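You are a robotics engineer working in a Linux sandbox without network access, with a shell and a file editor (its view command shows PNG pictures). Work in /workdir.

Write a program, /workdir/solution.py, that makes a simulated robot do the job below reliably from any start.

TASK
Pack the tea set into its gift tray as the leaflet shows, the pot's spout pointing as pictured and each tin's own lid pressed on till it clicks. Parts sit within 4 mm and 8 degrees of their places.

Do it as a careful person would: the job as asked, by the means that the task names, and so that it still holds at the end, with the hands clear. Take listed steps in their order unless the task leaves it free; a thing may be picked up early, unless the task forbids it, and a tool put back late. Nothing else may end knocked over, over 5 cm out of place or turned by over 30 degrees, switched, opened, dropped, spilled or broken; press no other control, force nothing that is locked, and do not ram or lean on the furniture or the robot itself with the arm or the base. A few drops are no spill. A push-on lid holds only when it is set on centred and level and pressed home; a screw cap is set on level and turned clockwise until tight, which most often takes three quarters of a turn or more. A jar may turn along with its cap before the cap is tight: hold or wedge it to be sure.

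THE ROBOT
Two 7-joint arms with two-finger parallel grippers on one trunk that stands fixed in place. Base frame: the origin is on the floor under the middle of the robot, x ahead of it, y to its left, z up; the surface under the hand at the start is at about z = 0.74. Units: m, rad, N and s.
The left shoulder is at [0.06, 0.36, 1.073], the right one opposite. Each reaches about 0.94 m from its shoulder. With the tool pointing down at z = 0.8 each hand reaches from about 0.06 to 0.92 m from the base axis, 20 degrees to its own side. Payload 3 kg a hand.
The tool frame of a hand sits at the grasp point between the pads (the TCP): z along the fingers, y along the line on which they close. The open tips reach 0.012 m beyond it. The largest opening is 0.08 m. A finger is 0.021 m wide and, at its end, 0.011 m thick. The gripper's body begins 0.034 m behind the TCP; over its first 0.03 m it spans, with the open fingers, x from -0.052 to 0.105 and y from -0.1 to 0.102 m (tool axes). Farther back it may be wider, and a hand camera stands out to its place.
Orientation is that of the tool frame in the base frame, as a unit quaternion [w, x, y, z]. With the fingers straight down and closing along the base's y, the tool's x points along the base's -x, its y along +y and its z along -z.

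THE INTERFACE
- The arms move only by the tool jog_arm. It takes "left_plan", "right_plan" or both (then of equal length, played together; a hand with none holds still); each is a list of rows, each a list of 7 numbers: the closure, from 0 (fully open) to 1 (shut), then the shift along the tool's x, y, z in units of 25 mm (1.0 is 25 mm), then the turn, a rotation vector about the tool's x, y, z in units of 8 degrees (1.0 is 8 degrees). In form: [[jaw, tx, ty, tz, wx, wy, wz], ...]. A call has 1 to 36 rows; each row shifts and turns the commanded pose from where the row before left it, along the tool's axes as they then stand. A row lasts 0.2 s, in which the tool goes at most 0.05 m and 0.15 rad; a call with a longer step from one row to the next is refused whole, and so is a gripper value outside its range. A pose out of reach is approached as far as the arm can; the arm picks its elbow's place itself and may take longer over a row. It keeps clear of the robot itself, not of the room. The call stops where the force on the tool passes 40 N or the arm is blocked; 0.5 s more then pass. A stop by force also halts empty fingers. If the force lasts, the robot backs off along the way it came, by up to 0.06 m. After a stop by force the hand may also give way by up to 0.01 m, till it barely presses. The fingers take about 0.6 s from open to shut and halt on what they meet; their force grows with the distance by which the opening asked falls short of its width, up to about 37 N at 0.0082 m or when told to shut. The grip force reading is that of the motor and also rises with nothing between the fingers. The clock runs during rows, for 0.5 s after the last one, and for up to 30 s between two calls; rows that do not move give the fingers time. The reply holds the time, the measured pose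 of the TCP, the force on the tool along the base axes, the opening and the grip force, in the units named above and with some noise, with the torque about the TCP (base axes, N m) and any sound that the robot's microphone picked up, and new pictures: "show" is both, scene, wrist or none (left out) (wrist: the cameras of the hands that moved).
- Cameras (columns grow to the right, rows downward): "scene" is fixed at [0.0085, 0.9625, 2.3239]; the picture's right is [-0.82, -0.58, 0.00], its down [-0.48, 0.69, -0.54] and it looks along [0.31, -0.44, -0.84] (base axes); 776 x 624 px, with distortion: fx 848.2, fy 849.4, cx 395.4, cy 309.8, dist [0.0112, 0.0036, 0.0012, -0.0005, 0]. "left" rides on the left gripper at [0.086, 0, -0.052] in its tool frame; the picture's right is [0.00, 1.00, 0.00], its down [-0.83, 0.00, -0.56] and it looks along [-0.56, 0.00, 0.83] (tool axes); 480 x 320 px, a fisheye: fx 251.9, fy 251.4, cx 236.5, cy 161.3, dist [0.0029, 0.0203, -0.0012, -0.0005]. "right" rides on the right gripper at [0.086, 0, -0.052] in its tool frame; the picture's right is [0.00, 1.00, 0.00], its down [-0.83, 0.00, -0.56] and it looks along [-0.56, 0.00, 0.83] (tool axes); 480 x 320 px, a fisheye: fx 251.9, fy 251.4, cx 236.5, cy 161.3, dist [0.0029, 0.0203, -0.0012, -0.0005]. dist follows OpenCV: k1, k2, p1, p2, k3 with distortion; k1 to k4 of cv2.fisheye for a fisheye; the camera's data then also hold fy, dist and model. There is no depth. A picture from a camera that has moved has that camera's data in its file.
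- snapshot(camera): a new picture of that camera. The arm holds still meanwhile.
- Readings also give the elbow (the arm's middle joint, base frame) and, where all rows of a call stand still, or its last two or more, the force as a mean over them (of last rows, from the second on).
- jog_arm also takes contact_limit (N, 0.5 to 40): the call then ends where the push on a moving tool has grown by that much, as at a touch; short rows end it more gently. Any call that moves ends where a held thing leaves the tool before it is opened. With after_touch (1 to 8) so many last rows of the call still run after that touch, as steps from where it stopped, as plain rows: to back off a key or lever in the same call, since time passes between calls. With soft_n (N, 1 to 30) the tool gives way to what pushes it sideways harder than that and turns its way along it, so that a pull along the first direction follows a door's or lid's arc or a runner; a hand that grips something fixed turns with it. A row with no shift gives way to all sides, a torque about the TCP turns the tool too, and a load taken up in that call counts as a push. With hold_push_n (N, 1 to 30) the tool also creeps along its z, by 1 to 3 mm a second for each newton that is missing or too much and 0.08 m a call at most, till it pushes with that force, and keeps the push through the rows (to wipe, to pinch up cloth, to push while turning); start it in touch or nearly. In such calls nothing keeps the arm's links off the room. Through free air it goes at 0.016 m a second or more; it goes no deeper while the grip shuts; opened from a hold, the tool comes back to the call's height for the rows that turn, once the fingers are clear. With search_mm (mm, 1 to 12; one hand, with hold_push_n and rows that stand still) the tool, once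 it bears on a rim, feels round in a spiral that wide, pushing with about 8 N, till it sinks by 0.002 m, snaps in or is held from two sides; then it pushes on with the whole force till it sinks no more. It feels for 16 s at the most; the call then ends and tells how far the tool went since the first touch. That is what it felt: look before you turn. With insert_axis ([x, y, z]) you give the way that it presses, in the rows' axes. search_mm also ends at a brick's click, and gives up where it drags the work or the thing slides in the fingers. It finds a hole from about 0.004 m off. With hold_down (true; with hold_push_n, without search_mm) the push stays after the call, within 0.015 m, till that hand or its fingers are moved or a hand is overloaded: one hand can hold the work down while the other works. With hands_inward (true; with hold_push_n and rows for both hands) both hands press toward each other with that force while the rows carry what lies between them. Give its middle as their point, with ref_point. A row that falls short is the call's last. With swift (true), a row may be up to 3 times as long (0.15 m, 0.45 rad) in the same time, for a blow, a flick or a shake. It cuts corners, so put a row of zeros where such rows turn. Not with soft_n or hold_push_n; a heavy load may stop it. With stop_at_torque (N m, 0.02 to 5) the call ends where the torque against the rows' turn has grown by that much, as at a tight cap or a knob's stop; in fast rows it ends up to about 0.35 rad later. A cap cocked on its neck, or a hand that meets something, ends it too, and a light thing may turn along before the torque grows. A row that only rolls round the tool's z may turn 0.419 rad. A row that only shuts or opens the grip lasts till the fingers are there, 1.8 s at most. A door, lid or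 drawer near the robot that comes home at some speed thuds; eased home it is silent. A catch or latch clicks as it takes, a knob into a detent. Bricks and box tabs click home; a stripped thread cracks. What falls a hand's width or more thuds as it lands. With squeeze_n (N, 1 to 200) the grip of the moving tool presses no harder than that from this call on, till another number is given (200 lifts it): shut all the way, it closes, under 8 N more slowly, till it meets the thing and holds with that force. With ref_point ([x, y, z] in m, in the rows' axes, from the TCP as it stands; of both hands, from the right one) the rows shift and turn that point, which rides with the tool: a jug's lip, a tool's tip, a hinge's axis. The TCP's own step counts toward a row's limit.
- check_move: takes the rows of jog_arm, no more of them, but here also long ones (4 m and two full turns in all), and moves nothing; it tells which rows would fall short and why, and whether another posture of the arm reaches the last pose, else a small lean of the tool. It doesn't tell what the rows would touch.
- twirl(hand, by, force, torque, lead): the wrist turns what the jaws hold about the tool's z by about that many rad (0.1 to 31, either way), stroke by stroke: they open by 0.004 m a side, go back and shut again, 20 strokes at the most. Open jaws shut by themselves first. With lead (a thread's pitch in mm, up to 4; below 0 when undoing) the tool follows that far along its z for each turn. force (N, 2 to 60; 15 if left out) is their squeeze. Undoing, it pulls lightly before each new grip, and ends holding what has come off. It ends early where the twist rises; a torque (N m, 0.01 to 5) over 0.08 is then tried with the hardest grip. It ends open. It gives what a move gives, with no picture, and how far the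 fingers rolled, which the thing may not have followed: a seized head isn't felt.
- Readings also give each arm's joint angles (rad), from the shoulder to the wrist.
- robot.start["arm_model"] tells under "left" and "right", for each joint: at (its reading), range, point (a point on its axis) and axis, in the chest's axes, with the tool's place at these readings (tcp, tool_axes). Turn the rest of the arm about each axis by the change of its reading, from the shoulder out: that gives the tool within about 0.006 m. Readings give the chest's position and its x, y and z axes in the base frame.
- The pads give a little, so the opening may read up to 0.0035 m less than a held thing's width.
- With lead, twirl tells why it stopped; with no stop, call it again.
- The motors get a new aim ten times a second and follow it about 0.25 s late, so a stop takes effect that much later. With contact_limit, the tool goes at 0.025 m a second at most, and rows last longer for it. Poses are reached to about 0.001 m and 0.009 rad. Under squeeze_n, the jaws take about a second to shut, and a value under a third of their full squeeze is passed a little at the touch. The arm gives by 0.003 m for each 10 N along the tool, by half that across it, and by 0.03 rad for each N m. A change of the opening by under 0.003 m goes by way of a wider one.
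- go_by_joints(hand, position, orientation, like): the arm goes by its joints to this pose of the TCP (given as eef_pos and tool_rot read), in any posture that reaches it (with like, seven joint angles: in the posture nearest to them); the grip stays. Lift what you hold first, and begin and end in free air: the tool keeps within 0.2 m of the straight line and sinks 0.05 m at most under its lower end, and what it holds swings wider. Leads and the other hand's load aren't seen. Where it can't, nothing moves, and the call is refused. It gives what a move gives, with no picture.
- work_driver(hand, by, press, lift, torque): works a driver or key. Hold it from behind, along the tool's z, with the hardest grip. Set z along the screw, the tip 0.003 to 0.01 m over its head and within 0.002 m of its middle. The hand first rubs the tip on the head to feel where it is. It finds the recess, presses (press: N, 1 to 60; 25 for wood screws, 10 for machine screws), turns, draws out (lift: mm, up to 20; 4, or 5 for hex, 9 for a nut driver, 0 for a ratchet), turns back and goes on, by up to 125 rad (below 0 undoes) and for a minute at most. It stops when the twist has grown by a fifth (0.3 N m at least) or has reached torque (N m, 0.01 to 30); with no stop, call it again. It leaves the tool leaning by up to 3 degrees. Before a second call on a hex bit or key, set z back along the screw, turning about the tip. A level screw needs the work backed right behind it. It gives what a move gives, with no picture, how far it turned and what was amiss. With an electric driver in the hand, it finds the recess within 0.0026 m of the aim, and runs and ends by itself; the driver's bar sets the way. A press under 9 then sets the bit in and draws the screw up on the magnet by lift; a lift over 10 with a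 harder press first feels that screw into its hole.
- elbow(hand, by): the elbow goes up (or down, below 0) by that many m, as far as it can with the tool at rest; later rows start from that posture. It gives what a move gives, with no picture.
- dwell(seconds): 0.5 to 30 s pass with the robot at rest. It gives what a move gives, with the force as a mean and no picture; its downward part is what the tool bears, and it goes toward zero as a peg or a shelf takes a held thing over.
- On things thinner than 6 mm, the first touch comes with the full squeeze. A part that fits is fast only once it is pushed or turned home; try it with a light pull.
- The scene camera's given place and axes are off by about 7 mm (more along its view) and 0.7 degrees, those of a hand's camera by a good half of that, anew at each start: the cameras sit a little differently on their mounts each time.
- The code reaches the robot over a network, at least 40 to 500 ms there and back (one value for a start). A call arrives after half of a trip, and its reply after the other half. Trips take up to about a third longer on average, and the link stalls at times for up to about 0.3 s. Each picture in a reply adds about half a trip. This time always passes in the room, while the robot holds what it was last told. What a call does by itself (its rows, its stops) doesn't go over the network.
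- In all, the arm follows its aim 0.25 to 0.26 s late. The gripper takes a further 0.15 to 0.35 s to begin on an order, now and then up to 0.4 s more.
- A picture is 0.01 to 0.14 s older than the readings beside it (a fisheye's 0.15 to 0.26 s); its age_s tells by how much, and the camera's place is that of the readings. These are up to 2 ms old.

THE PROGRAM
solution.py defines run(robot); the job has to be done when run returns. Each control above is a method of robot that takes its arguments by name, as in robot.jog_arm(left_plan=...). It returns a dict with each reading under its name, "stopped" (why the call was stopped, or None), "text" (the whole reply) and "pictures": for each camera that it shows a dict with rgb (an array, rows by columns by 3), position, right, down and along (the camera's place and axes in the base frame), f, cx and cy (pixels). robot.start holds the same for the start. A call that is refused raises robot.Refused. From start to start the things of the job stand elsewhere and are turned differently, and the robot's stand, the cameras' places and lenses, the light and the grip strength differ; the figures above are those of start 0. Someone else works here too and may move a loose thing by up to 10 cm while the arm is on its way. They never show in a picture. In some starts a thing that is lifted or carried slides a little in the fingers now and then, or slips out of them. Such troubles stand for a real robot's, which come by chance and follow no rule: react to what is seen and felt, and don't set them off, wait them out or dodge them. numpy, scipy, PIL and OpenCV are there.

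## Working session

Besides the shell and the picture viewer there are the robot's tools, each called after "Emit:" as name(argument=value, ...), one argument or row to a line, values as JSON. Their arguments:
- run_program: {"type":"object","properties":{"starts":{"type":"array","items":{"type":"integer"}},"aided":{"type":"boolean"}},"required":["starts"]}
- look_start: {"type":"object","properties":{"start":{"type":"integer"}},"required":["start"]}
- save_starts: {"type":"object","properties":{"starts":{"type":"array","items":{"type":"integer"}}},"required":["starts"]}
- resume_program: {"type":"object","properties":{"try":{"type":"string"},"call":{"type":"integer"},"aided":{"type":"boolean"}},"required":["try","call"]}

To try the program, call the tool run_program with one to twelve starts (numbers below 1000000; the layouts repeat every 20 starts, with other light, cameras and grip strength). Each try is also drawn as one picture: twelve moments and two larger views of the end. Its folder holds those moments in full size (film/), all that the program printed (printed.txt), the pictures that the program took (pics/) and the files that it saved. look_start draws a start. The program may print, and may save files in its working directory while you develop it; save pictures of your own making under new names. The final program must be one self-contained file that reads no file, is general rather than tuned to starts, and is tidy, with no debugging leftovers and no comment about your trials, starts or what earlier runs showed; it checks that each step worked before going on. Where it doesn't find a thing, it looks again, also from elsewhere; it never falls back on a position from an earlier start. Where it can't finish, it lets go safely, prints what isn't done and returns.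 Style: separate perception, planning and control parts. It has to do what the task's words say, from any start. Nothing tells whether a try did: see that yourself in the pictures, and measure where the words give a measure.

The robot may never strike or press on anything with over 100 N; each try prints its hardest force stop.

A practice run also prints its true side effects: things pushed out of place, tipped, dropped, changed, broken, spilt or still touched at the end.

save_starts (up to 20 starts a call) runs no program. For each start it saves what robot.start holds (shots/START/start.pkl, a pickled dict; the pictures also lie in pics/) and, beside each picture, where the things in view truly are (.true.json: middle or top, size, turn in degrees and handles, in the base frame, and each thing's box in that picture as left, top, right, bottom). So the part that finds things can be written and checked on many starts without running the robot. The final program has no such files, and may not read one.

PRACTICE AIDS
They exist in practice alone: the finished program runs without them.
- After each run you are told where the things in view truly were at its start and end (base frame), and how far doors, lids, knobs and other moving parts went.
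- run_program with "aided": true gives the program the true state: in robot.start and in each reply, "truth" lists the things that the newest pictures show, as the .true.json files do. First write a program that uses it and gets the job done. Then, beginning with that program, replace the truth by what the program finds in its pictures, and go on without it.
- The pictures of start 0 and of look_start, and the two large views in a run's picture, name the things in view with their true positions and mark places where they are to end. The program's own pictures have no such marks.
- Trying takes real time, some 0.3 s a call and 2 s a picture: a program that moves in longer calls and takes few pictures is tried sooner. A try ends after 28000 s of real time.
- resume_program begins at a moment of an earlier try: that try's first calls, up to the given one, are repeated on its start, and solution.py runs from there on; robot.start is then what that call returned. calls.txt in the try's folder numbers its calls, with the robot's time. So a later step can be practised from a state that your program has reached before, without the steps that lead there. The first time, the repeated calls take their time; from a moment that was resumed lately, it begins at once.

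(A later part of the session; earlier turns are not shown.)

```bash
cd /workdir; ls; wc -l src/*; cat build.sh
```

```text
a1.py
a10.py
a11.py
a12.py
a13.py
a14.py
a15.py
a16.py
a17.py
a18.py
a19.py
a2.py
a20.py
a21.py
a22.py
a23.py
a24.py
a25.py
a26.py
a27.py
a28.py
a29.py
a3.py
a30.py
a31.py
a32.py
a33.py
a34.py
a35.py
a36.py
a37.py
a4.py
a40.py
a41.py
a42.py
a43.py
a44.py
a45.py
a46.py
a5.py
a6.py
a7.py
a8.py
a9.py
build.sh
cache
cal13.pkl
cal_dev.py
col1.py
col2.py
col3.py
coldata.py
colem.py
collect_tail.py
ctl_explore.py
dev.py
dev_tail.py
e1.py
e2.py
e3.py
e4.py
e5.py
e6.py
e7.py
ed.py
ev1.py
ev2.py
geo.py
lib.py
montage.py
o1.txt
o2.txt
pics
prof.py
rl.py
runs
sh1.py
sh2.py
shape_dev.py
shots
solution.py
src
src_bak1
src_bak2
src_bak3
src_bak4
src_bak5
start0
t1.py
t10.py
t11.py
t12.py
t2.py
t3.py
t4.py
t5.py
t6.py
t7.py
t8.py
t9.py
v
    88 src/00_head.py
    72 src/15_colour.py
   176 src/20_shapes.py
    72 src/25_set.py
   178 src/30_view.py
   138 src/33_tray.py
   276 src/35_fit.py
    42 src/37_leaflet.py
   261 src/40_scene.py
   112 src/50_kin.py
    73 src/52_room.py
   226 src/55_moves.py
   256 src/70_arm.py
   167 src/80_scout.py
   280 src/85_job.py
  2417 total
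#!/bin/bash
# build.sh [dev]  -> solution.py
cd /workdir; cat src/*.py > solution.py; [ "$1" = dev ] && cat dev_tail.py >> solution.py; [ -n "$2" ] && cat $2 >> solution.py
python -c "exec(open('/workdir/solution.py').read(),{'__name__':'s'})" && wc -l solution.py
```

```bash
cd /workdir; cat src/00_head.py src/15_colour.py src/20_shapes.py src/25_set.py
```

```text
"""Packs the tea set into its gift tray in the order and the arrangement of the leaflet.

Perception  fits solid models of the tray and the parts to the pictures of the hand cameras.
Planning    picks a hand and a grasp that clear the surroundings at both ends of a move.
Control     carries the moves out and checks each of them by sight and by touch.

Lengths are in metres unless a name or a comment says mm. Poses are 4x4 matrices in the base frame.
"""
import itertools
from collections import Counter
from contextlib import suppress
from dataclasses import dataclass, field
from functools import cached_property

import cv2
import numpy as np
from scipy import ndimage
from scipy.linalg import block_diag
from scipy.spatial import ConvexHull
from scipy.spatial.transform import Rotation

MM = 1e-3
UP = np.array([0.0, 0.0, 1.0])
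HANDS = ("left", "right")


# ======================================================================================
# Geometry
# ======================================================================================

def unit(v):
    return v / (np.linalg.norm(v, axis=-1, keepdims=True) + 1e-12)


def turn(axis, degrees):
    """Rotation matrix about 'x', 'y', 'z' or a unit vector."""
    if isinstance(axis, str):
        axis = np.eye(3)["xyz".index(axis)]
    return Rotation.from_rotvec(np.radians(degrees) * np.asarray(axis)).as_matrix()


def pose_of(rotation=np.eye(3), position=(0, 0, 0)):
    pose = np.eye(4)
    pose[:3, :3], pose[:3, 3] = rotation, position
    return pose


def inverse(pose):
    return pose_of(pose[:3, :3].T, -pose[:3, :3].T @ pose[:3, 3])


def apply(pose, points):
    return points @ pose[:3, :3].T + pose[:3, 3]


def shifted(pose, by):
    return pose_of(pose[:3, :3], pose[:3, 3] + by)


def nudged(pose, step, pivot):
    """The pose shifted by step[:3] and turned by the rotation vector step[3:] about the pivot."""
    rotation = Rotation.from_rotvec(step[3:]).as_matrix()
    return pose_of(rotation @ pose[:3, :3], pivot + step[:3] + rotation @ (pose[:3, 3] - pivot))


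def angle_between(a, b):
    return np.degrees(np.arccos(np.clip(unit(a) @ unit(b), -1, 1)))


def tilt_of(pose):
    return angle_between(pose[:3, 2], UP)


def heading_of(vector):
    return np.degrees(np.arctan2(vector[..., 1], vector[..., 0]))


def wrapped(degrees, period=360.0):
    return (degrees + period / 2) % period - period / 2


def swing(a, b):
    """The smallest rotation that takes direction a to direction b."""
    axis = np.cross(a, b)
    if np.linalg.norm(axis) < 1e-9:
        axis = np.cross(a, [0.6, 0.8, 0.0])
    return turn(unit(axis), angle_between(a, b))



# ======================================================================================
# Perception: colours
# ======================================================================================

# Colours are judged against the grey board, on logarithmic scales. A material has a few typical looks: hue (degrees),
# saturation, its spread along and across that hue, brightness, its spread, and how common the look is.
MATERIALS = {
    "board": [(147, 0.01, 0.018, 0.014, 0.10, 0.20, 0.94),
              (-56, 0.03, 0.026, 0.022, -0.37, 0.22, 0.03)],
    "wood": [(-57, 0.39, 0.035, 0.018, 0.23, 0.19, 0.59),
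             (-57, 0.42, 0.029, 0.016, 0.13, 0.20, 0.38)],
    "felt": [(1, 0.63, 0.045, 0.021, -0.36, 0.20, 0.80),
             (4, 0.48, 0.054, 0.022, -0.95, 0.26, 0.15)],
    "celadon": [(-142, 0.35, 0.052, 0.022, -0.35, 0.29, 0.60),
                (-135, 0.24, 0.042, 0.043, 0.00, 0.26, 0.35)],
    "white": [(-60, 0.06, 0.024, 0.014, 0.33, 0.26, 0.59),
              (-61, 0.09, 0.024, 0.015, -0.14, 0.27, 0.39),
              (-56, 0.18, 0.046, 0.018, 0.16, 0.26, 0.02)],
    "blue": [(113, 0.32, 0.121, 0.048, -0.37, 0.32, 0.53),
             (128, 0.69, 0.079, 0.041, -0.88, 0.30, 0.40)],
    "clay": [(-25, 0.53, 0.038, 0.026, -0.34, 0.21, 0.50),
             (-23, 0.47, 0.045, 0.019, -0.21, 0.22, 0.38),
             (-19, 0.36, 0.064, 0.019, -0.13, 0.28, 0.10)],
    "hollow": [(-18, 0.81, 0.180, 0.067, -1.65, 0.38, 0.90)],
    "cream": [(-66, 0.24, 0.038, 0.017, 0.18, 0.24, 0.61),
              (-65, 0.33, 0.035, 0.019, -0.18, 0.23, 0.26),
              (-67, 0.42, 0.050, 0.018, -0.59, 0.22, 0.13),
              (-53, 0.29, 0.040, 0.020, 0.00, 0.20, 0.25),
              (-52, 0.37, 0.035, 0.030, -0.55, 0.22, 0.14)],
    "steel": [(-57, 0.18, 0.044, 0.018, 0.00, 0.22, 0.73),
              (-73, 0.12, 0.027, 0.051, 0.17, 0.32, 0.17),
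              (-32, 0.26, 0.059, 0.057, -0.08, 0.23, 0.07)],
    "red": [(-7, 1.11, 0.075, 0.031, -0.36, 0.22, 0.51),
            (-5, 0.89, 0.115, 0.029, -0.37, 0.32, 0.23),
            (-13, 0.80, 0.224, 0.061, -0.46, 0.24, 0.20),
            (-7, 1.43, 0.080, 0.050, -1.25, 0.25, 0.20)],
    "green": [(-150, 0.69, 0.061, 0.026, -0.49, 0.24, 0.53),
              (-143, 0.53, 0.078, 0.060, -0.60, 0.27, 0.28),
              (-129, 0.31, 0.090, 0.083, -0.45, 0.29, 0.14)],
    "black": [(18, 0.04, 0.029, 0.028, -0.84, 0.29, 0.59),
              (-30, 0.09, 0.050, 0.028, -0.91, 0.23, 0.24),
              (-50, 0.21, 0.088, 0.025, -0.76, 0.31, 0.16),
              (2, 0.26, 0.050, 0.045, -1.35, 0.27, 0.15)],
    "bamboo": [(-65, 0.65, 0.056, 0.018, -0.12, 0.18, 0.64),
               (-63, 0.54, 0.054, 0.018, 0.02, 0.18, 0.35)],
    "brown": [(-17, 0.16, 0.036, 0.020, -0.46, 0.30, 0.56),
              (-24, 0.21, 0.033, 0.026, -0.57, 0.26, 0.43)]}
MATERIAL_INDEX = {name: index for index, name in enumerate(MATERIALS)}
LOOK_ALIKES = [  # in glare or shade, the first may pass for the second; how much that counts
    ("steel", "white", 0.7), ("white", "steel", 0.5), ("cream", "steel", 0.3), ("green", "celadon", 0.3),
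    ("red", "felt", 0.25), ("red", "hollow", 0.7), ("hollow", "clay", 0.6), ("hollow", "red", 0.6),
    ("clay", "hollow", 0.7), ("black", "brown", 0.3)]


def material_shares(balanced):
    """For each material an image of how likely (0 to 255) each pixel shows it; 'balanced' is 1 on the board."""
    red, green, blue = np.moveaxis(np.log(balanced + 0.06), -1, 0)
    a, b, brightness = red - green, blue - green, np.log(balanced.mean(-1) + 0.06)
    odds = np.zeros((len(MATERIALS), *a.shape), np.float32)
    for layer, looks in zip(odds, MATERIALS.values()):
        for hue, saturation, along, across, bright, spread, weight in looks:
            cos, sin = np.cos(np.radians(hue), dtype=np.float32), np.sin(np.radians(hue), dtype=np.float32)
            distance = (((a * cos + b * sin - saturation) / along) ** 2 + ((b * cos - a * sin) / across) ** 2
                        + ((brightness - bright) / spread) ** 2)
            layer += np.square(np.square(1 / (1 + distance / 5))) * (weight / (along * across * spread))
    odds[:3] *= 2.5  # the ground fills most of a picture
    shares, total = odds.copy(), odds.sum(0) + 2
    for material, alike, weight in LOOK_ALIKES:
        shares[MATERIAL_INDEX[material]] += weight * odds[MATERIAL_INDEX[alike]]
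    return (shares * (255 / total)).astype(np.uint8)

# ======================================================================================
# Perception: solid models
# ======================================================================================

@dataclass
class Patch:
    """A grid of surface points (mm) with their outward normals and their materials."""
    points: np.ndarray
    normals: np.ndarray
    materials: np.ndarray

    def __post_init__(self):
        self.materials = np.broadcast_to(self.materials, self.points.shape[:2]).astype(object)


@dataclass
class Seam:
    """Points (mm) where a material ends, the surface's normals there, and the directions out of the material."""
    points: np.ndarray
    normals: np.ndarray
    across: np.ndarray
    material: str


def resampled(outline, spacing=2.0, sharp=40.0):
    """Points along a 2D outline, its normals to the right, and the number of each point's segment.

    Normals blend across gentle bends; a sharp corner is listed once for each of its sides.
    """
    outline = np.asarray(outline, float)
    steps = np.diff(outline, axis=0)
    flat = unit(steps) @ [[0, -1], [1, 0]]
    points, normals, segments = [], [], []
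    for i, step in enumerate(steps):
        ends = [unit(flat[i] + flat[j]) if 0 <= j < len(flat) and angle_between(flat[i], flat[j]) < sharp
                else flat[i] for j in (i - 1, i + 1)]
        for t in np.linspace(0, 1, 1 + int(np.ceil(np.linalg.norm(step) / spacing))):
            point, normal = outline[i] + t * step, unit((1 - t) * ends[0] + t * ends[1])
            if t > 0 or not normals or not np.allclose(normal, normals[-1]):
                points.append(point)
                normals.append(normal)
                segments.append(i)
    return np.array(points), np.array(normals), segments


def lathe(*sections, sides=48):
    """A body of revolution from (material, [(radius, height), ...]) sections that join end to end."""
    outline = [point for _, points in sections for point in points]
    materials = [material for material, points in sections for _ in points][1:]
    points, normals, segments = resampled(outline)
    angles = np.linspace(0, 2 * np.pi, sides + 1)

    def spun(rz):
        return np.stack(np.broadcast_arrays(rz[:, :1] * np.cos(angles), rz[:, :1] * np.sin(angles), rz[:, 1:]), -1)
    return Patch(spun(points), spun(normals), [[materials[i]] for i in segments])


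def tube(material, path, heading=0.0):
    """A round limb along (reach, height, radius) points in the upright plane of that heading."""
    path = np.asarray(path, float)
    run = np.r_[0, np.cumsum(np.linalg.norm(np.diff(path[:, :2], axis=0), axis=1))]
    stops = np.linspace(0, run[-1], 2 + int(run[-1] / 1.5))
    reach, height, radius = (np.interp(stops, run, column) for column in path.T)
    spine = np.stack([reach, 0 * reach, height], -1)
    along = unit(np.gradient(spine, axis=0))
    angles = np.linspace(0, 2 * np.pi, 13)[:, None]
    normals = np.cos(angles) * [0, 1, 0] + np.sin(angles) * np.cross(along, [0, 1, 0])[:, None]
    points = spine[:, None] + radius[:, None, None] * normals
    points = np.concatenate([points, points[-1:], spine[-1] + 0 * points[-1:]])
    normals = np.concatenate([normals, along[-1] + 0 * normals[:2]])
    return Patch(points @ turn("z", heading).T, normals @ turn("z", heading).T, material)


def channel(material, outline, length):
    """A bar along x with that (y, z) cross-section."""
    section, across, _ = resampled(outline, spacing=3.0)
    xs = length / 2 * np.r_[-1, np.linspace(-1, 1, 28), 1]
    points = np.stack(np.broadcast_arrays(xs, section[:, :1], section[:, 1:]), -1)
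    normals = np.stack(np.broadcast_arrays(0 * xs, across[:, :1], across[:, 1:]), -1)
    normals[:, 0], normals[:, -1] = (-1, 0, 0), (1, 0, 0)
    return Patch(points, normals, material)


def with_lip(patch, start, reach, width):
    """The vessel with a pouring lip drawn out towards -x above the height 'start'."""
    x, y, z = np.moveaxis(patch.points, -1, 0)
    share = np.clip((z - start) / (z.max() - start), 0, 1) ** 2 * np.exp(-(np.degrees(np.arctan2(y, -x)) / width) ** 2)
    points = patch.points + share[..., None] * reach * unit(patch.points * [1, 1, 0])
    around = unit(np.gradient(points, axis=1))
    normals = unit(patch.normals - around * (patch.normals * around).sum(-1, keepdims=True))
    return Patch(points, normals, patch.materials)


class Shape:
    """A part's surface, in a frame with the origin under its foot and z along its axis.

    'grips' lists where the pads may bear, the best first: the height, and how far beyond the TCP that lies (mm).
    'period' is the turn about z after which it looks the same again, or None if it is round.
    'is_tin' tells that it bears labels, and that it may also be gripped by its two ends.
    """

    def __init__(self, patches, grips, period=None, seams=(), is_tin=False):
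        self.grips, self.period, self.seams, self.is_tin = np.array(grips) * MM, period, seams, is_tin
        self.points = np.concatenate([p.points.reshape(-1, 3) for p in patches]) * MM
        self.normals = np.concatenate([p.normals.reshape(-1, 3) for p in patches])
        self.materials = np.array([MATERIAL_INDEX[name] for p in patches for name in p.materials.ravel()])
        self.height = self.points[:, 2].max()
        self.centre = UP * self.height / 2
        self.reach = np.linalg.norm(self.points - self.centre, axis=1).max()
        self.long = self.reach > 3 * self.height
        self.shows_spin = period is not None and not is_tin  # in its contour
        self.links = self._links(patches)
        self._fill(patches)
        cells = np.round(self.points / (3 * MM) + self.normals * 0.3).astype(int)
        self.sparse = np.unique(cells, axis=0, return_index=True)[1]
        self.sparse = self.sparse[np.argsort(self.sparse * 0.618034 % 1)]
        self.cloud = self.points[self.sparse]
        self.hull = np.unique(ConvexHull(self.cloud[:300]).equations.round(5), axis=0)

    @staticmethod
    def _links(patches):
        """Index pairs of neighbouring grid points."""
        links, first = [], 0
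        for patch in patches:
            rows, columns = patch.points.shape[:2]
            index = first + np.arange(rows * columns).reshape(rows, columns)
            links += [np.c_[index[:-1].ravel(), index[1:].ravel()], np.c_[index[:, :-1].ravel(), index[:, 1:].ravel()]]
            first += index.size
        return np.concatenate(links).T

    def _fill(self, patches):
        """Marks the 1 mm cells that the surface runs through."""
        self.corner = np.floor(self.points.min(0) / MM) - 2
        self.cells = np.zeros((np.ceil(self.points.max(0) / MM) - self.corner + 3).astype(int), bool)
        for patch in patches:
            fine = cv2.resize(patch.points, None, fx=7, fy=5, interpolation=cv2.INTER_LINEAR)
            self.cells[tuple(np.round(fine.reshape(-1, 3) - self.corner).astype(int).T)] = True

    def blocks(self, points, eye):
        """Whether the surface lies between each point and the eye (all in the shape's frame)."""
        rays = unit(eye - points)
        nearest = ((self.centre - points) * rays).sum(1)
        first = np.maximum(nearest - self.reach, 0)
        steps = np.arange(0, 2 * self.reach / MM, 1.2, dtype=np.float32)
        start = ((points + rays * first[:, None]) / MM - self.corner + 0.5).astype(np.float32)
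        index = 0
        for axis, size in enumerate(self.cells.shape):
            along = start[:, axis, None] + rays[:, axis, None].astype(np.float32) * steps
            index = index * size + np.clip(along.astype(np.int32), 0, size - 1)
        return self.cells.ravel()[index].any(1)

    def outline(self, eye):
        """The visible contour: its points, their outward directions across the line of sight, and materials."""
        facing = (self.normals * (eye - self.points)).sum(1)
        front = facing > 0
        a, b = self.links[:, front[self.links[0]] != front[self.links[1]]]
        t = (facing[a] / (facing[a] - facing[b]))[:, None]
        points = self.points[a] * (1 - t) + self.points[b] * t
        directions = unit(self.normals[a] * (1 - t) + self.normals[b] * t)
        materials, normals = self.materials[np.where(front[a], a, b)], directions
        for seam in self.seams:
            sight = unit(eye - seam.points * MM)
            seen = (sight * seam.normals).sum(1) > 0.25
            points = np.r_[points, seam.points[seen] * MM]
            directions = np.r_[directions, unit(np.cross(sight, np.cross(seam.across, seam.normals)))[seen]]
            normals = np.r_[normals, seam.normals[seen]]
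            materials = np.r_[materials, np.full(seen.sum(), MATERIAL_INDEX[seam.material])]
        seen = ~self.blocks(points + 1.3 * MM * normals, eye)
        return points[seen], directions[seen], materials[seen]

    def face(self, eye, count=200):
        """A sample of the visible surface points and their materials."""
        index = self.sparse[(self.normals[self.sparse] * unit(eye - self.cloud)).sum(1) > 0.3][:count]
        index = index[~self.blocks(self.points[index] + 1.3 * MM * self.normals[index], eye)]
        return self.points[index], self.materials[index]


def radial(degrees):
    angles = np.radians(degrees)
    return np.stack([np.cos(angles), np.sin(angles), 0 * angles], -1)


TIN_RADIUS, NECK_RADIUS = 18.4, 16.8  # mm
LABEL_SPAN = 41  # degrees to either side of the tin's y axis


def tin_shape(colour, closed=False):
    """A coloured can with a bare neck and two opposite labels, which have the colour of the neck."""
    neck = [(colour, [(NECK_RADIUS, 35.2)]), ("steel", [(NECK_RADIUS, 43), (16.2, 44), (0, 44)])]
    lid = [(colour, [(TIN_RADIUS, 36), (18.6, 49), (17.6, 49.9), (0, 50)])]
    body = lathe((colour, [(0, 0), (17.7, 0), (TIN_RADIUS, 0.7), (TIN_RADIUS, 35)]), *(lid if closed else neck))
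    x, y, z = np.moveaxis(body.points, -1, 0)
    body.materials[(abs(y) > abs(x) * 1.1) & (z > 13) & (z < 31.5)] = "steel"
    ring = radial(np.arange(0, 360, 5))
    sides = np.repeat(radial(np.array([90, 90, 270, 270]) + LABEL_SPAN * np.array([-1, 1, -1, 1])), 7, axis=0)
    away = np.cross(UP, sides) * np.repeat([-1, 1, -1, 1], 7)[:, None]
    seams = [Seam(TIN_RADIUS * sides + np.tile(np.linspace(15, 29.5, 7), 4)[:, None] * UP, sides, away, "steel")]
    if not closed:
        seams.append(Seam(NECK_RADIUS * ring + 35.2 * UP, ring + UP, np.tile(UP, (len(ring), 1)), colour))
    return Shape([body], grips=[(28, 5), (31, 0), (28, 8), (14, 7)], period=180, seams=seams, is_tin=True)


def tin_lid_shape(colour):
    body = lathe((colour, [(0, 12.5), (17.2, 12.5), (17.2, 0), (18.4, 0), (18.6, 13), (17.6, 13.9), (0, 14)]))
    return Shape([body], grips=[(8, 7), (9, 9), (5, 8), (3, 9)])


def cup_shape(colour):
    body = lathe((colour, [(0, 0), (11.2, 0), (12.3, 3), (15.3, 7), (18.9, 13), (20.9, 22), (21.7, 26), (23.1, 31),
                           (23.1, 32.3), (20.7, 32.9), (19.9, 31.3), (18, 22), (16.5, 13), (11, 6), (0, 4.5)]))
    return Shape([body], grips=[(30, 1), (27, 5), (22, 6)])


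def pot_shape():
    body = lathe(("clay", [(0, 0), (16.4, 0), (20.9, 5), (25, 12), (27.3, 20), (26.6, 29), (23.1, 36.7), (16.9, 42.4),
                           (15.4, 42.4)]), ("hollow", [(15.4, 40), (25, 24), (14, 3), (0, 3)]))
    spout = tube("clay", [(27, 20.2, 4.9), (36.8, 26.4, 4.5), (40.6, 34, 3.7), (46.4, 40.4, 2.9)], 180)
    handle = tube("clay", [(25, 34.5, 2.5), (35, 34.4, 2.5), (42.6, 32, 2.5), (44.6, 26.5, 2.5), (41.5, 21.9, 2.5),
                           (35, 19.1, 2.5), (27, 17.5, 2.5)])
    return Shape([body, spout, handle], grips=[(24, 4)], period=360)


def pot_lid_shape():
    body = lathe(("clay", [(0, 0), (12.3, 0), (13.3, 1), (13.3, 7), (19, 7), (19.1, 8.6), (12.9, 11.1), (5.2, 13.6),
                           (5.3, 17), (5.7, 22.4), (3.7, 23.5), (0, 24.8)]))
    return Shape([body], grips=[(19, 9), (21, 9), (8, 8)])


def jug_shape():
    body = lathe(("cream", [(0, 0), (16.1, 0), (18.7, 5), (21.5, 13), (22.9, 23), (21.4, 33), (19.9, 42), (21.1, 50.7),
                            (20.5, 51.7), (18.7, 51.7), (18.1, 50.7), (17.8, 44), (20, 22), (13, 4), (0, 3)]), sides=72)
    return Shape([with_lip(body, start=42, reach=3.7, width=17)], grips=[(26, 5), (32, 4)], period=360)


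def tortoise_shape():
    body = lathe(("brown", [(0, 0), (18.2, 0), (18.2, 13.2), (9, 13.2), (9, 17.3), (13.5, 17.3), (13.5, 21), (11.1, 26),
                            (6.3, 30), (0, 31.7)]))
    head = tube("brown", [(11, 18.7, 4), (17.7, 24.4, 2.9)], -90)
    legs = [tube("brown", [(10, 17.1, 2.4), (17.2, 13.7, 2.4)], heading) for heading in (43, 137, -43, -137)]
    return Shape([body, head, *legs], grips=[(20, 8), (21, 9), (8, 8)], period=360)


def scoop_shape():
    half = [(4.3, 0), (9.8, 3.5), (12, 8), (12.9, 12.6), (10.1, 12.6), (9.3, 8), (7.5, 4.5), (3, 2.5)]
    body = channel("bamboo", [(0, 0), *half, *[(-y, z) for y, z in reversed(half)], (0, 0)], 108)
    return Shape([body], grips=[(11.5, 7), (6, 8)], period=180)
```

```bash
cd /workdir; cat src/30_view.py src/33_tray.py
```

```text
# ======================================================================================
# Perception: cameras
# ======================================================================================

OPENING = 0.08
PALM_BOXES = MM * np.array([  # lowest and highest corner in the tool frame
    [(-35, -102, -46), (35, 102, -34)],
    [(-53, -102, -120), (53, 102, -46)],
    [(-53, -53, -260), (53, 53, -120)],
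    [(68, -20, -85), (96, 20, -44)],
    [(96, -20, -95), (115, 20, -56)]])
FINGER_BOXES = MM * np.array([  # the same, with y counted from the face of the pad
    [(-10.5, 0, -7), (10.5, 11.5, 12)],
    [(-10.5, 3, -20), (10.5, 20, -7)],
    [(-10.5, 5, -34), (10.5, 27, -20)]])


def finger_boxes(width):
    boxes = FINGER_BOXES + [0, width / 2, 0]
    return np.concatenate([boxes, np.sort(boxes * [1, -1, 1], axis=1)])


def corners_of(boxes):
    picks = np.array(list(itertools.product((0, 1), repeat=3)))
    return boxes[:, picks, np.arange(3)]


def given_pose(picture):
    axes = np.array([picture["right"], picture["down"], picture["along"]], float).T
    return pose_of(Rotation.from_matrix(axes).as_matrix(), picture["position"])


def sample(image, pixels):
    """Bilinear samples of an image at an array of (column, row) places."""
    pixels = np.asarray(pixels, np.float32)
    flat = pixels.reshape(-1, 2)
    rows = np.resize(flat, (len(flat) // 1000 + 1, 1000, 2) if len(flat) > 1000 else (1, max(len(flat), 1), 2))
    values = cv2.remap(image, rows, None, cv2.INTER_LINEAR, borderMode=cv2.BORDER_REPLICATE)
    return values.reshape(-1, *image.shape[2:])[:len(flat)].reshape(*pixels.shape[:-1], *image.shape[2:])


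@dataclass
class Camera:
    """A hand camera: its nominal mount, the mount's measured error and the colour it gives the grey board."""
    mount: np.ndarray
    error: np.ndarray = field(default_factory=lambda: np.eye(4))
    grey: np.ndarray = field(default_factory=lambda: np.full(3, 115.0))


class View:
    """One picture of a hand camera."""

    def __init__(self, picture, camera, width):
        self.camera = camera
        self.rgb = np.asarray(picture["rgb"])[..., :3]
        self.given = given_pose(picture)
        self.tool = self.given @ inverse(camera.mount)
        self.focal = np.array([picture["f"], picture["fy"]], float)
        self.middle = np.array([picture["cx"], picture["cy"]], float)
        self.distortion = np.r_[np.asarray(picture["dist"], float)[3::-1], 1]
        self.smooth = cv2.GaussianBlur(self.rgb.astype(np.float32), (0, 0), 0.7)
        self.width = width
        self.update_mask()

    @property
    def pose(self):
        return self.given @ self.camera.error

    @property
    def eye(self):
        return self.pose[:3, 3]

    @cached_property
    def balanced(self):
        return self.smooth / self.camera.grey.astype(np.float32)

    @cached_property
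    def wine(self):
        """How wine-red each pixel is, in light or in shade."""
        return np.log(self.smooth + 5) @ np.float32([1, -2, 1])

    @cached_property
    def shares(self):
        return material_shares(self.balanced)

    def share(self, materials, pixels):
        """How likely (0 to 1) the pixels in each row show that row's material."""
        result = np.zeros(pixels.shape[:-1], np.float32)
        for material in np.unique(materials):
            result[materials == material] = sample(self.shares[material], pixels[materials == material]) / 255
        return result

    def project(self, points):
        local = apply(inverse(self.pose), points)
        radius = np.hypot(local[..., 0], local[..., 1]) + 1e-12
        angle = np.arctan2(radius, local[..., 2])
        scale = angle * np.polyval(self.distortion, angle ** 2) / radius
        return local[..., :2] * scale[..., None] * self.focal + self.middle

    def update_mask(self):
        """Marks the pixels that the robot's own hand leaves clear."""
        clear = np.zeros(self.rgb.shape[:2], np.uint8)
        clear[2:-2, 2:-2] = 1
        margin = np.array([[-1.5, -0.5, -1.5], [1.5, 0.5, 1.5]]) * MM
        for corners in corners_of(finger_boxes(self.width) + margin):
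            hull = cv2.convexHull(self.project(apply(self.tool, corners)).astype(np.int32))
            cv2.fillConvexPoly(clear, hull, 0)
        brim = self.project(apply(self.tool, np.linspace([0.02, -0.11, -0.031], [0.02, 0.11, -0.031], 30)))
        below = [[brim[-1, 0], 2 * clear.shape[0]], [brim[0, 0], 2 * clear.shape[0]]]
        cv2.fillPoly(clear, [np.r_[brim, below].astype(np.int32)], 0)
        self.clear = clear

    def sees(self, pixels):
        return sample(self.clear, pixels) > 0

    def across(self, points, directions):
        """The points' pixels, the image directions of their 3D directions, and pixels per metre along those."""
        pixels = self.project(points)
        step = self.project(points + directions * MM) - pixels
        return pixels, unit(step), np.linalg.norm(step, axis=1) / MM


class Plan:
    """A level grid of square cells, onto which pictures are laid as if seen from straight above."""

    def __init__(self, centre, half_size, cell):
        self.cell = cell
        self.corner = np.asarray(centre[:2]) - half_size
        xs, ys = (self.corner[i] + np.arange(0, 2 * half_size[i], cell) for i in (0, 1))
        self.xy = np.stack(np.meshgrid(xs, ys, indexing="ij"), -1)
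        self.shape = self.xy.shape[:2]

    def index(self, points):
        cells = np.round((points[..., :2] - self.corner) / self.cell).astype(int)
        return np.clip(cells[..., 0], 0, self.shape[0] - 1), np.clip(cells[..., 1], 0, self.shape[1] - 1)

    def lay(self, view, height):
        """Each cell's pixel in the view, and a weight that favours steep, close and unhidden sight."""
        points = np.dstack([self.xy, np.full(self.shape, height)]).astype(np.float32)
        pixels = view.project(points).astype(np.float32)
        steepness = (view.eye[2] - height) ** 2 / ((view.eye - points) ** 2).sum(-1)
        return pixels, (cv2.remap(view.clear, pixels, None, cv2.INTER_NEAREST) * steepness ** 2).astype(np.float32)

    def mosaic(self, views, images, height):
        """The weighted mean of one image per view, and the summed weight."""
        total, weights = 0, 0
        for view, image in zip(views, images):
            pixels, weight = self.lay(view, height)
            total = total + sample(image, pixels).reshape(*self.shape, -1) * weight[..., None]
            weights = weights + weight
        return total / (weights[..., None] + 1e-6), weights


def edge_offsets(strength, steps, spread):
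    """For each row of edge strengths along a search line: the best edge's place, and its strength."""
    best = (strength * np.exp(-0.5 * (steps / spread) ** 2)).argmax(1)
    peak = strength[np.arange(len(best)), best]
    weight = np.clip(strength - 0.7 * peak[:, None], 0, None) * (abs(steps - steps[best, None]) < 1.4)
    return (weight @ steps) / (weight.sum(1) + 1e-9), peak


def profiles(image, pixels, normals, reach):
    """The change of an image over 2 px, every half pixel along each normal, and the places of those."""
    steps = np.arange(-np.ceil(reach) - 1, np.ceil(reach) + 1.1, 0.5)
    values = sample(image, pixels[:, None] + steps[:, None] * normals[:, None])
    return values[:, 4:] - values[:, :-4], steps[2:-2]


def robust_step(jacobian, offsets, weights, scale, stiffness, pull=0.0):
    """Weighted least squares that discounts outliers, with a prior given by its stiffness matrix and its pull."""
    step = np.zeros(jacobian.shape[1])
    for _ in range(5):
        weight = weights / (1 + ((offsets - jacobian @ step) / scale) ** 2)
        normal = jacobian.T @ (jacobian * weight[:, None]) + stiffness
        step = np.linalg.solve(normal, jacobian.T @ (weight * offsets) + pull)
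    return step


# ======================================================================================
# Perception: the tray, which also serves to calibrate the cameras
# ======================================================================================

# The tray's frame lies in the middle of its top, x to the right and y to the back of the leaflet's top view.
TRAY_HALF = np.array([186.7, 109.6]) * MM
FELT_HALF = np.array([179.7, 102.8]) * MM
TRAY_TOP = 0.77
TRAY_THICKNESS = 18 * MM
BOARD_THICKNESS = 12 * MM
POCKETS = {  # x, y, radius in mm
    "pot": (-113.5, 55.4, 27.1), "jug": (-21.6, 63.3, 23.2), "tortoise": (-11.8, -5.9, 20.2),
    **{f"tin {i + 1}": (41.55 + 51.32 * i, 63.0, 20.0) for i in range(3)},
    **{f"cup {i + 1}": (57.27 * (i - 2.5), -69.0, 20.2) for i in range(6)}}
SLOT = (97.8, -4.6, 55.7, 14.7)  # x, y, half length, half width in mm
POCKET_DEPTH, SLOT_DEPTH = 11 * MM, 5 * MM


def tray_lines(feet):
    """The felt's border and the rims of the pockets with no foot in them, all in the tray's frame.

    Returns points, their outward directions, and whether each lies on the border.
    """
    lines = []
    for side in radial(np.arange(0, 360, 90)):
        along = np.cross(UP, side)
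        reach, length = abs(side[:2]) @ FELT_HALF, abs(along[:2]) @ FELT_HALF
        stops = np.arange(4 * MM - length, length - 4 * MM, 7 * MM)[:, None]
        lines.append((reach * side + 1.3 * MM * UP + stops * along, np.tile(side, (len(stops), 1))))
    on_border = sum(len(points) for points, _ in lines)
    ring = radial(np.arange(0, 360, 11.25))
    for x, y, radius in POCKETS.values():
        if all(np.linalg.norm(foot - (x * MM, y * MM, -POCKET_DEPTH)) > 8 * MM for foot in feet):
            lines.append((MM * (radius * ring + (x, y, 0)), ring))
    points, outward = map(np.concatenate, zip(*lines))
    return points, outward, np.arange(len(points)) < on_border


def tray_edges(view, tray, reach, parts=()):
    """Where the view shows the tray's lines: points, directions, pixels per metre, offsets in pixels and weights."""
    points, outward, border = tray_lines([apply(inverse(tray), part.pose[:3, 3]) for part in parts])
    points, outward = apply(tray, points), outward @ tray[:3, :3].T
    sight = unit(view.eye - points)
    directions = unit(np.cross(np.cross(UP, outward), sight))
    pixels, normals, scale = view.across(points, directions)
    seen = view.sees(pixels) & (sight[:, 2] > 0.35) & ~hidden(points, view.eye, parts)
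    brightening, steps = profiles(view.smooth[..., 0], pixels[seen], normals[seen], reach)
    reddening, _ = profiles(view.wine, pixels[seen], normals[seen], reach)
    change = np.where(border[seen, None], -reddening / 0.12, brightening / (0.05 * view.camera.grey[0]))
    offsets, strength = edge_offsets(change, steps, reach)
    return points[seen], directions[seen], scale[seen], offsets, 1.0 * (strength > 1)


def hidden(points, eye, solids):
    """Whether any of the solids stands between each point and the eye."""
    return np.any([np.zeros(len(points), bool), *(solid.hides(points, eye) for solid in solids)], axis=0)


def within(pose, half_size, points):
    """Whether points lie over the rectangle of that pose and half size."""
    return (abs((points[..., :2] - pose[:2, 3]) @ pose[:2, :2]) < half_size).all(-1)


@dataclass
class Felt:
    """The tray as something that hides what is sunk in it."""
    pose: np.ndarray

    def hides(self, points, _):
        return within(self.pose, TRAY_HALF, points) & (points[:, 2] < self.pose[2, 3] + MM)


def fit_tray(views, tray, reaches, parts=(), firmness=1.0, calibrate=False):
    """Fits the level tray to its lines, and on request the mount of the views' camera as well.

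    Returns the tray's pose and the share of the visible lines that agree with it, lengthwise and crosswise alike.
    """
    prior = firmness * np.r_[1e3, 1e3, 1e5, 1e3]
    stiffness = np.diag(np.r_[prior, np.repeat([1e5, 1e4] if calibrate else [1e14, 1e14], 3)])
    moved = np.zeros(4)
    for reach in reaches:
        rows, offsets, weights = [], [], []
        for view in views:
            points, directions, scale, offset, weight = tray_edges(view, tray, reach, parts)
            axes = -view.pose[:3, :3]
            rows.append(scale[:, None] * np.c_[directions, np.cross(points - tray[:3, 3], directions)[:, 2],
                                               directions @ axes, np.cross(points - view.eye, directions) @ axes])
            offsets.append(offset)
            weights.append(weight)
        rows, offsets, weights = map(np.concatenate, (rows, offsets, weights))
        step = robust_step(rows, offsets, weights, max(0.3, reach / 5), stiffness, np.r_[-prior * moved, np.zeros(6)])
        tray, moved = nudged(tray, np.r_[step[:3], 0, 0, step[3]], tray[:3, 3]), moved + step[:4]
        if calibrate:
            views[0].camera.error = views[0].camera.error @ nudged(np.eye(4), step[4:], np.zeros(3))
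    agreeing = weights * (abs(offsets - rows @ step) < 0.75 * reaches[-1])
    votes = unit(rows[:, :2] @ tray[:2, :2]) ** 2
    return tray, ((agreeing @ votes + 3) / (votes.sum(0) + 4)).min()


def spot_tray(views, headings):
    """The tray's rough pose from the patch of wine-red felt and its dark pockets, or None."""
    images = []
    for view in views:
        red, green, _ = np.moveaxis(np.log(view.smooth + 5), -1, 0)
        felt = (view.wine > np.percentile(view.wine, 25) + 0.4) & (red > green + 0.25)
        images.append(np.dstack([felt, red - cv2.blur(red, (61, 61))]).astype(np.float32))
    plan = Plan((0.55, 0.1), np.array([0.6, 0.9]), 4 * MM)
    mosaic, weight = plan.mosaic(views, images, TRAY_TOP)
    felt = ((mosaic[..., 0] - 0.5) * (weight > 0.02)).astype(np.float32)
    shade = (mosaic[..., 1] * mosaic[..., 0]).astype(np.float32)
    grid = np.moveaxis(np.mgrid[-62:63, -62:63], 0, -1) * plan.cell
    best, pose = 0.2, None
    for heading in headings:
        local = grid @ turn("z", heading)[:2, :2]
        inside = (abs(local) < TRAY_HALF).all(-1)
        border = (abs(local) < TRAY_HALF + 0.02).all(-1) & ~inside
        pockets = np.any([np.hypot(*(local / MM - (x, y)).T).T < radius for x, y, radius in POCKETS.values()], 0)
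        outline = inside / inside.sum() - 0.5 * border / border.sum()
        pattern = inside / inside.sum() - pockets / pockets.sum()
        score = cv2.filter2D(felt, -1, outline) + cv2.filter2D(shade, -1, pattern)
        if score.max() > best:
            best = score.max()
            pose = pose_of(turn("z", heading), (*plan.xy.reshape(-1, 2)[score.argmax()], TRAY_TOP))
    return pose


def board_grey(views, tray):
    """The colour that one camera's views give the grey board around the tray."""
    plan = Plan(tray[:3, 3], np.array([0.35, 0.35]), 8 * MM)
    local = abs(apply(inverse(tray), np.dstack([plan.xy, np.zeros(plan.shape)]))[..., :2])
    ring = (local < TRAY_HALF + (0.15, 0.03)).all(-1) & ~(local < TRAY_HALF + 0.02).all(-1)
    colours = []
    for view in views:
        pixels, weight = plan.lay(view, tray[2, 3] - TRAY_THICKNESS)
        colours.append(sample(view.smooth, pixels[ring & (weight > 0.15)]))
    return np.median(np.concatenate(colours), axis=0)
```

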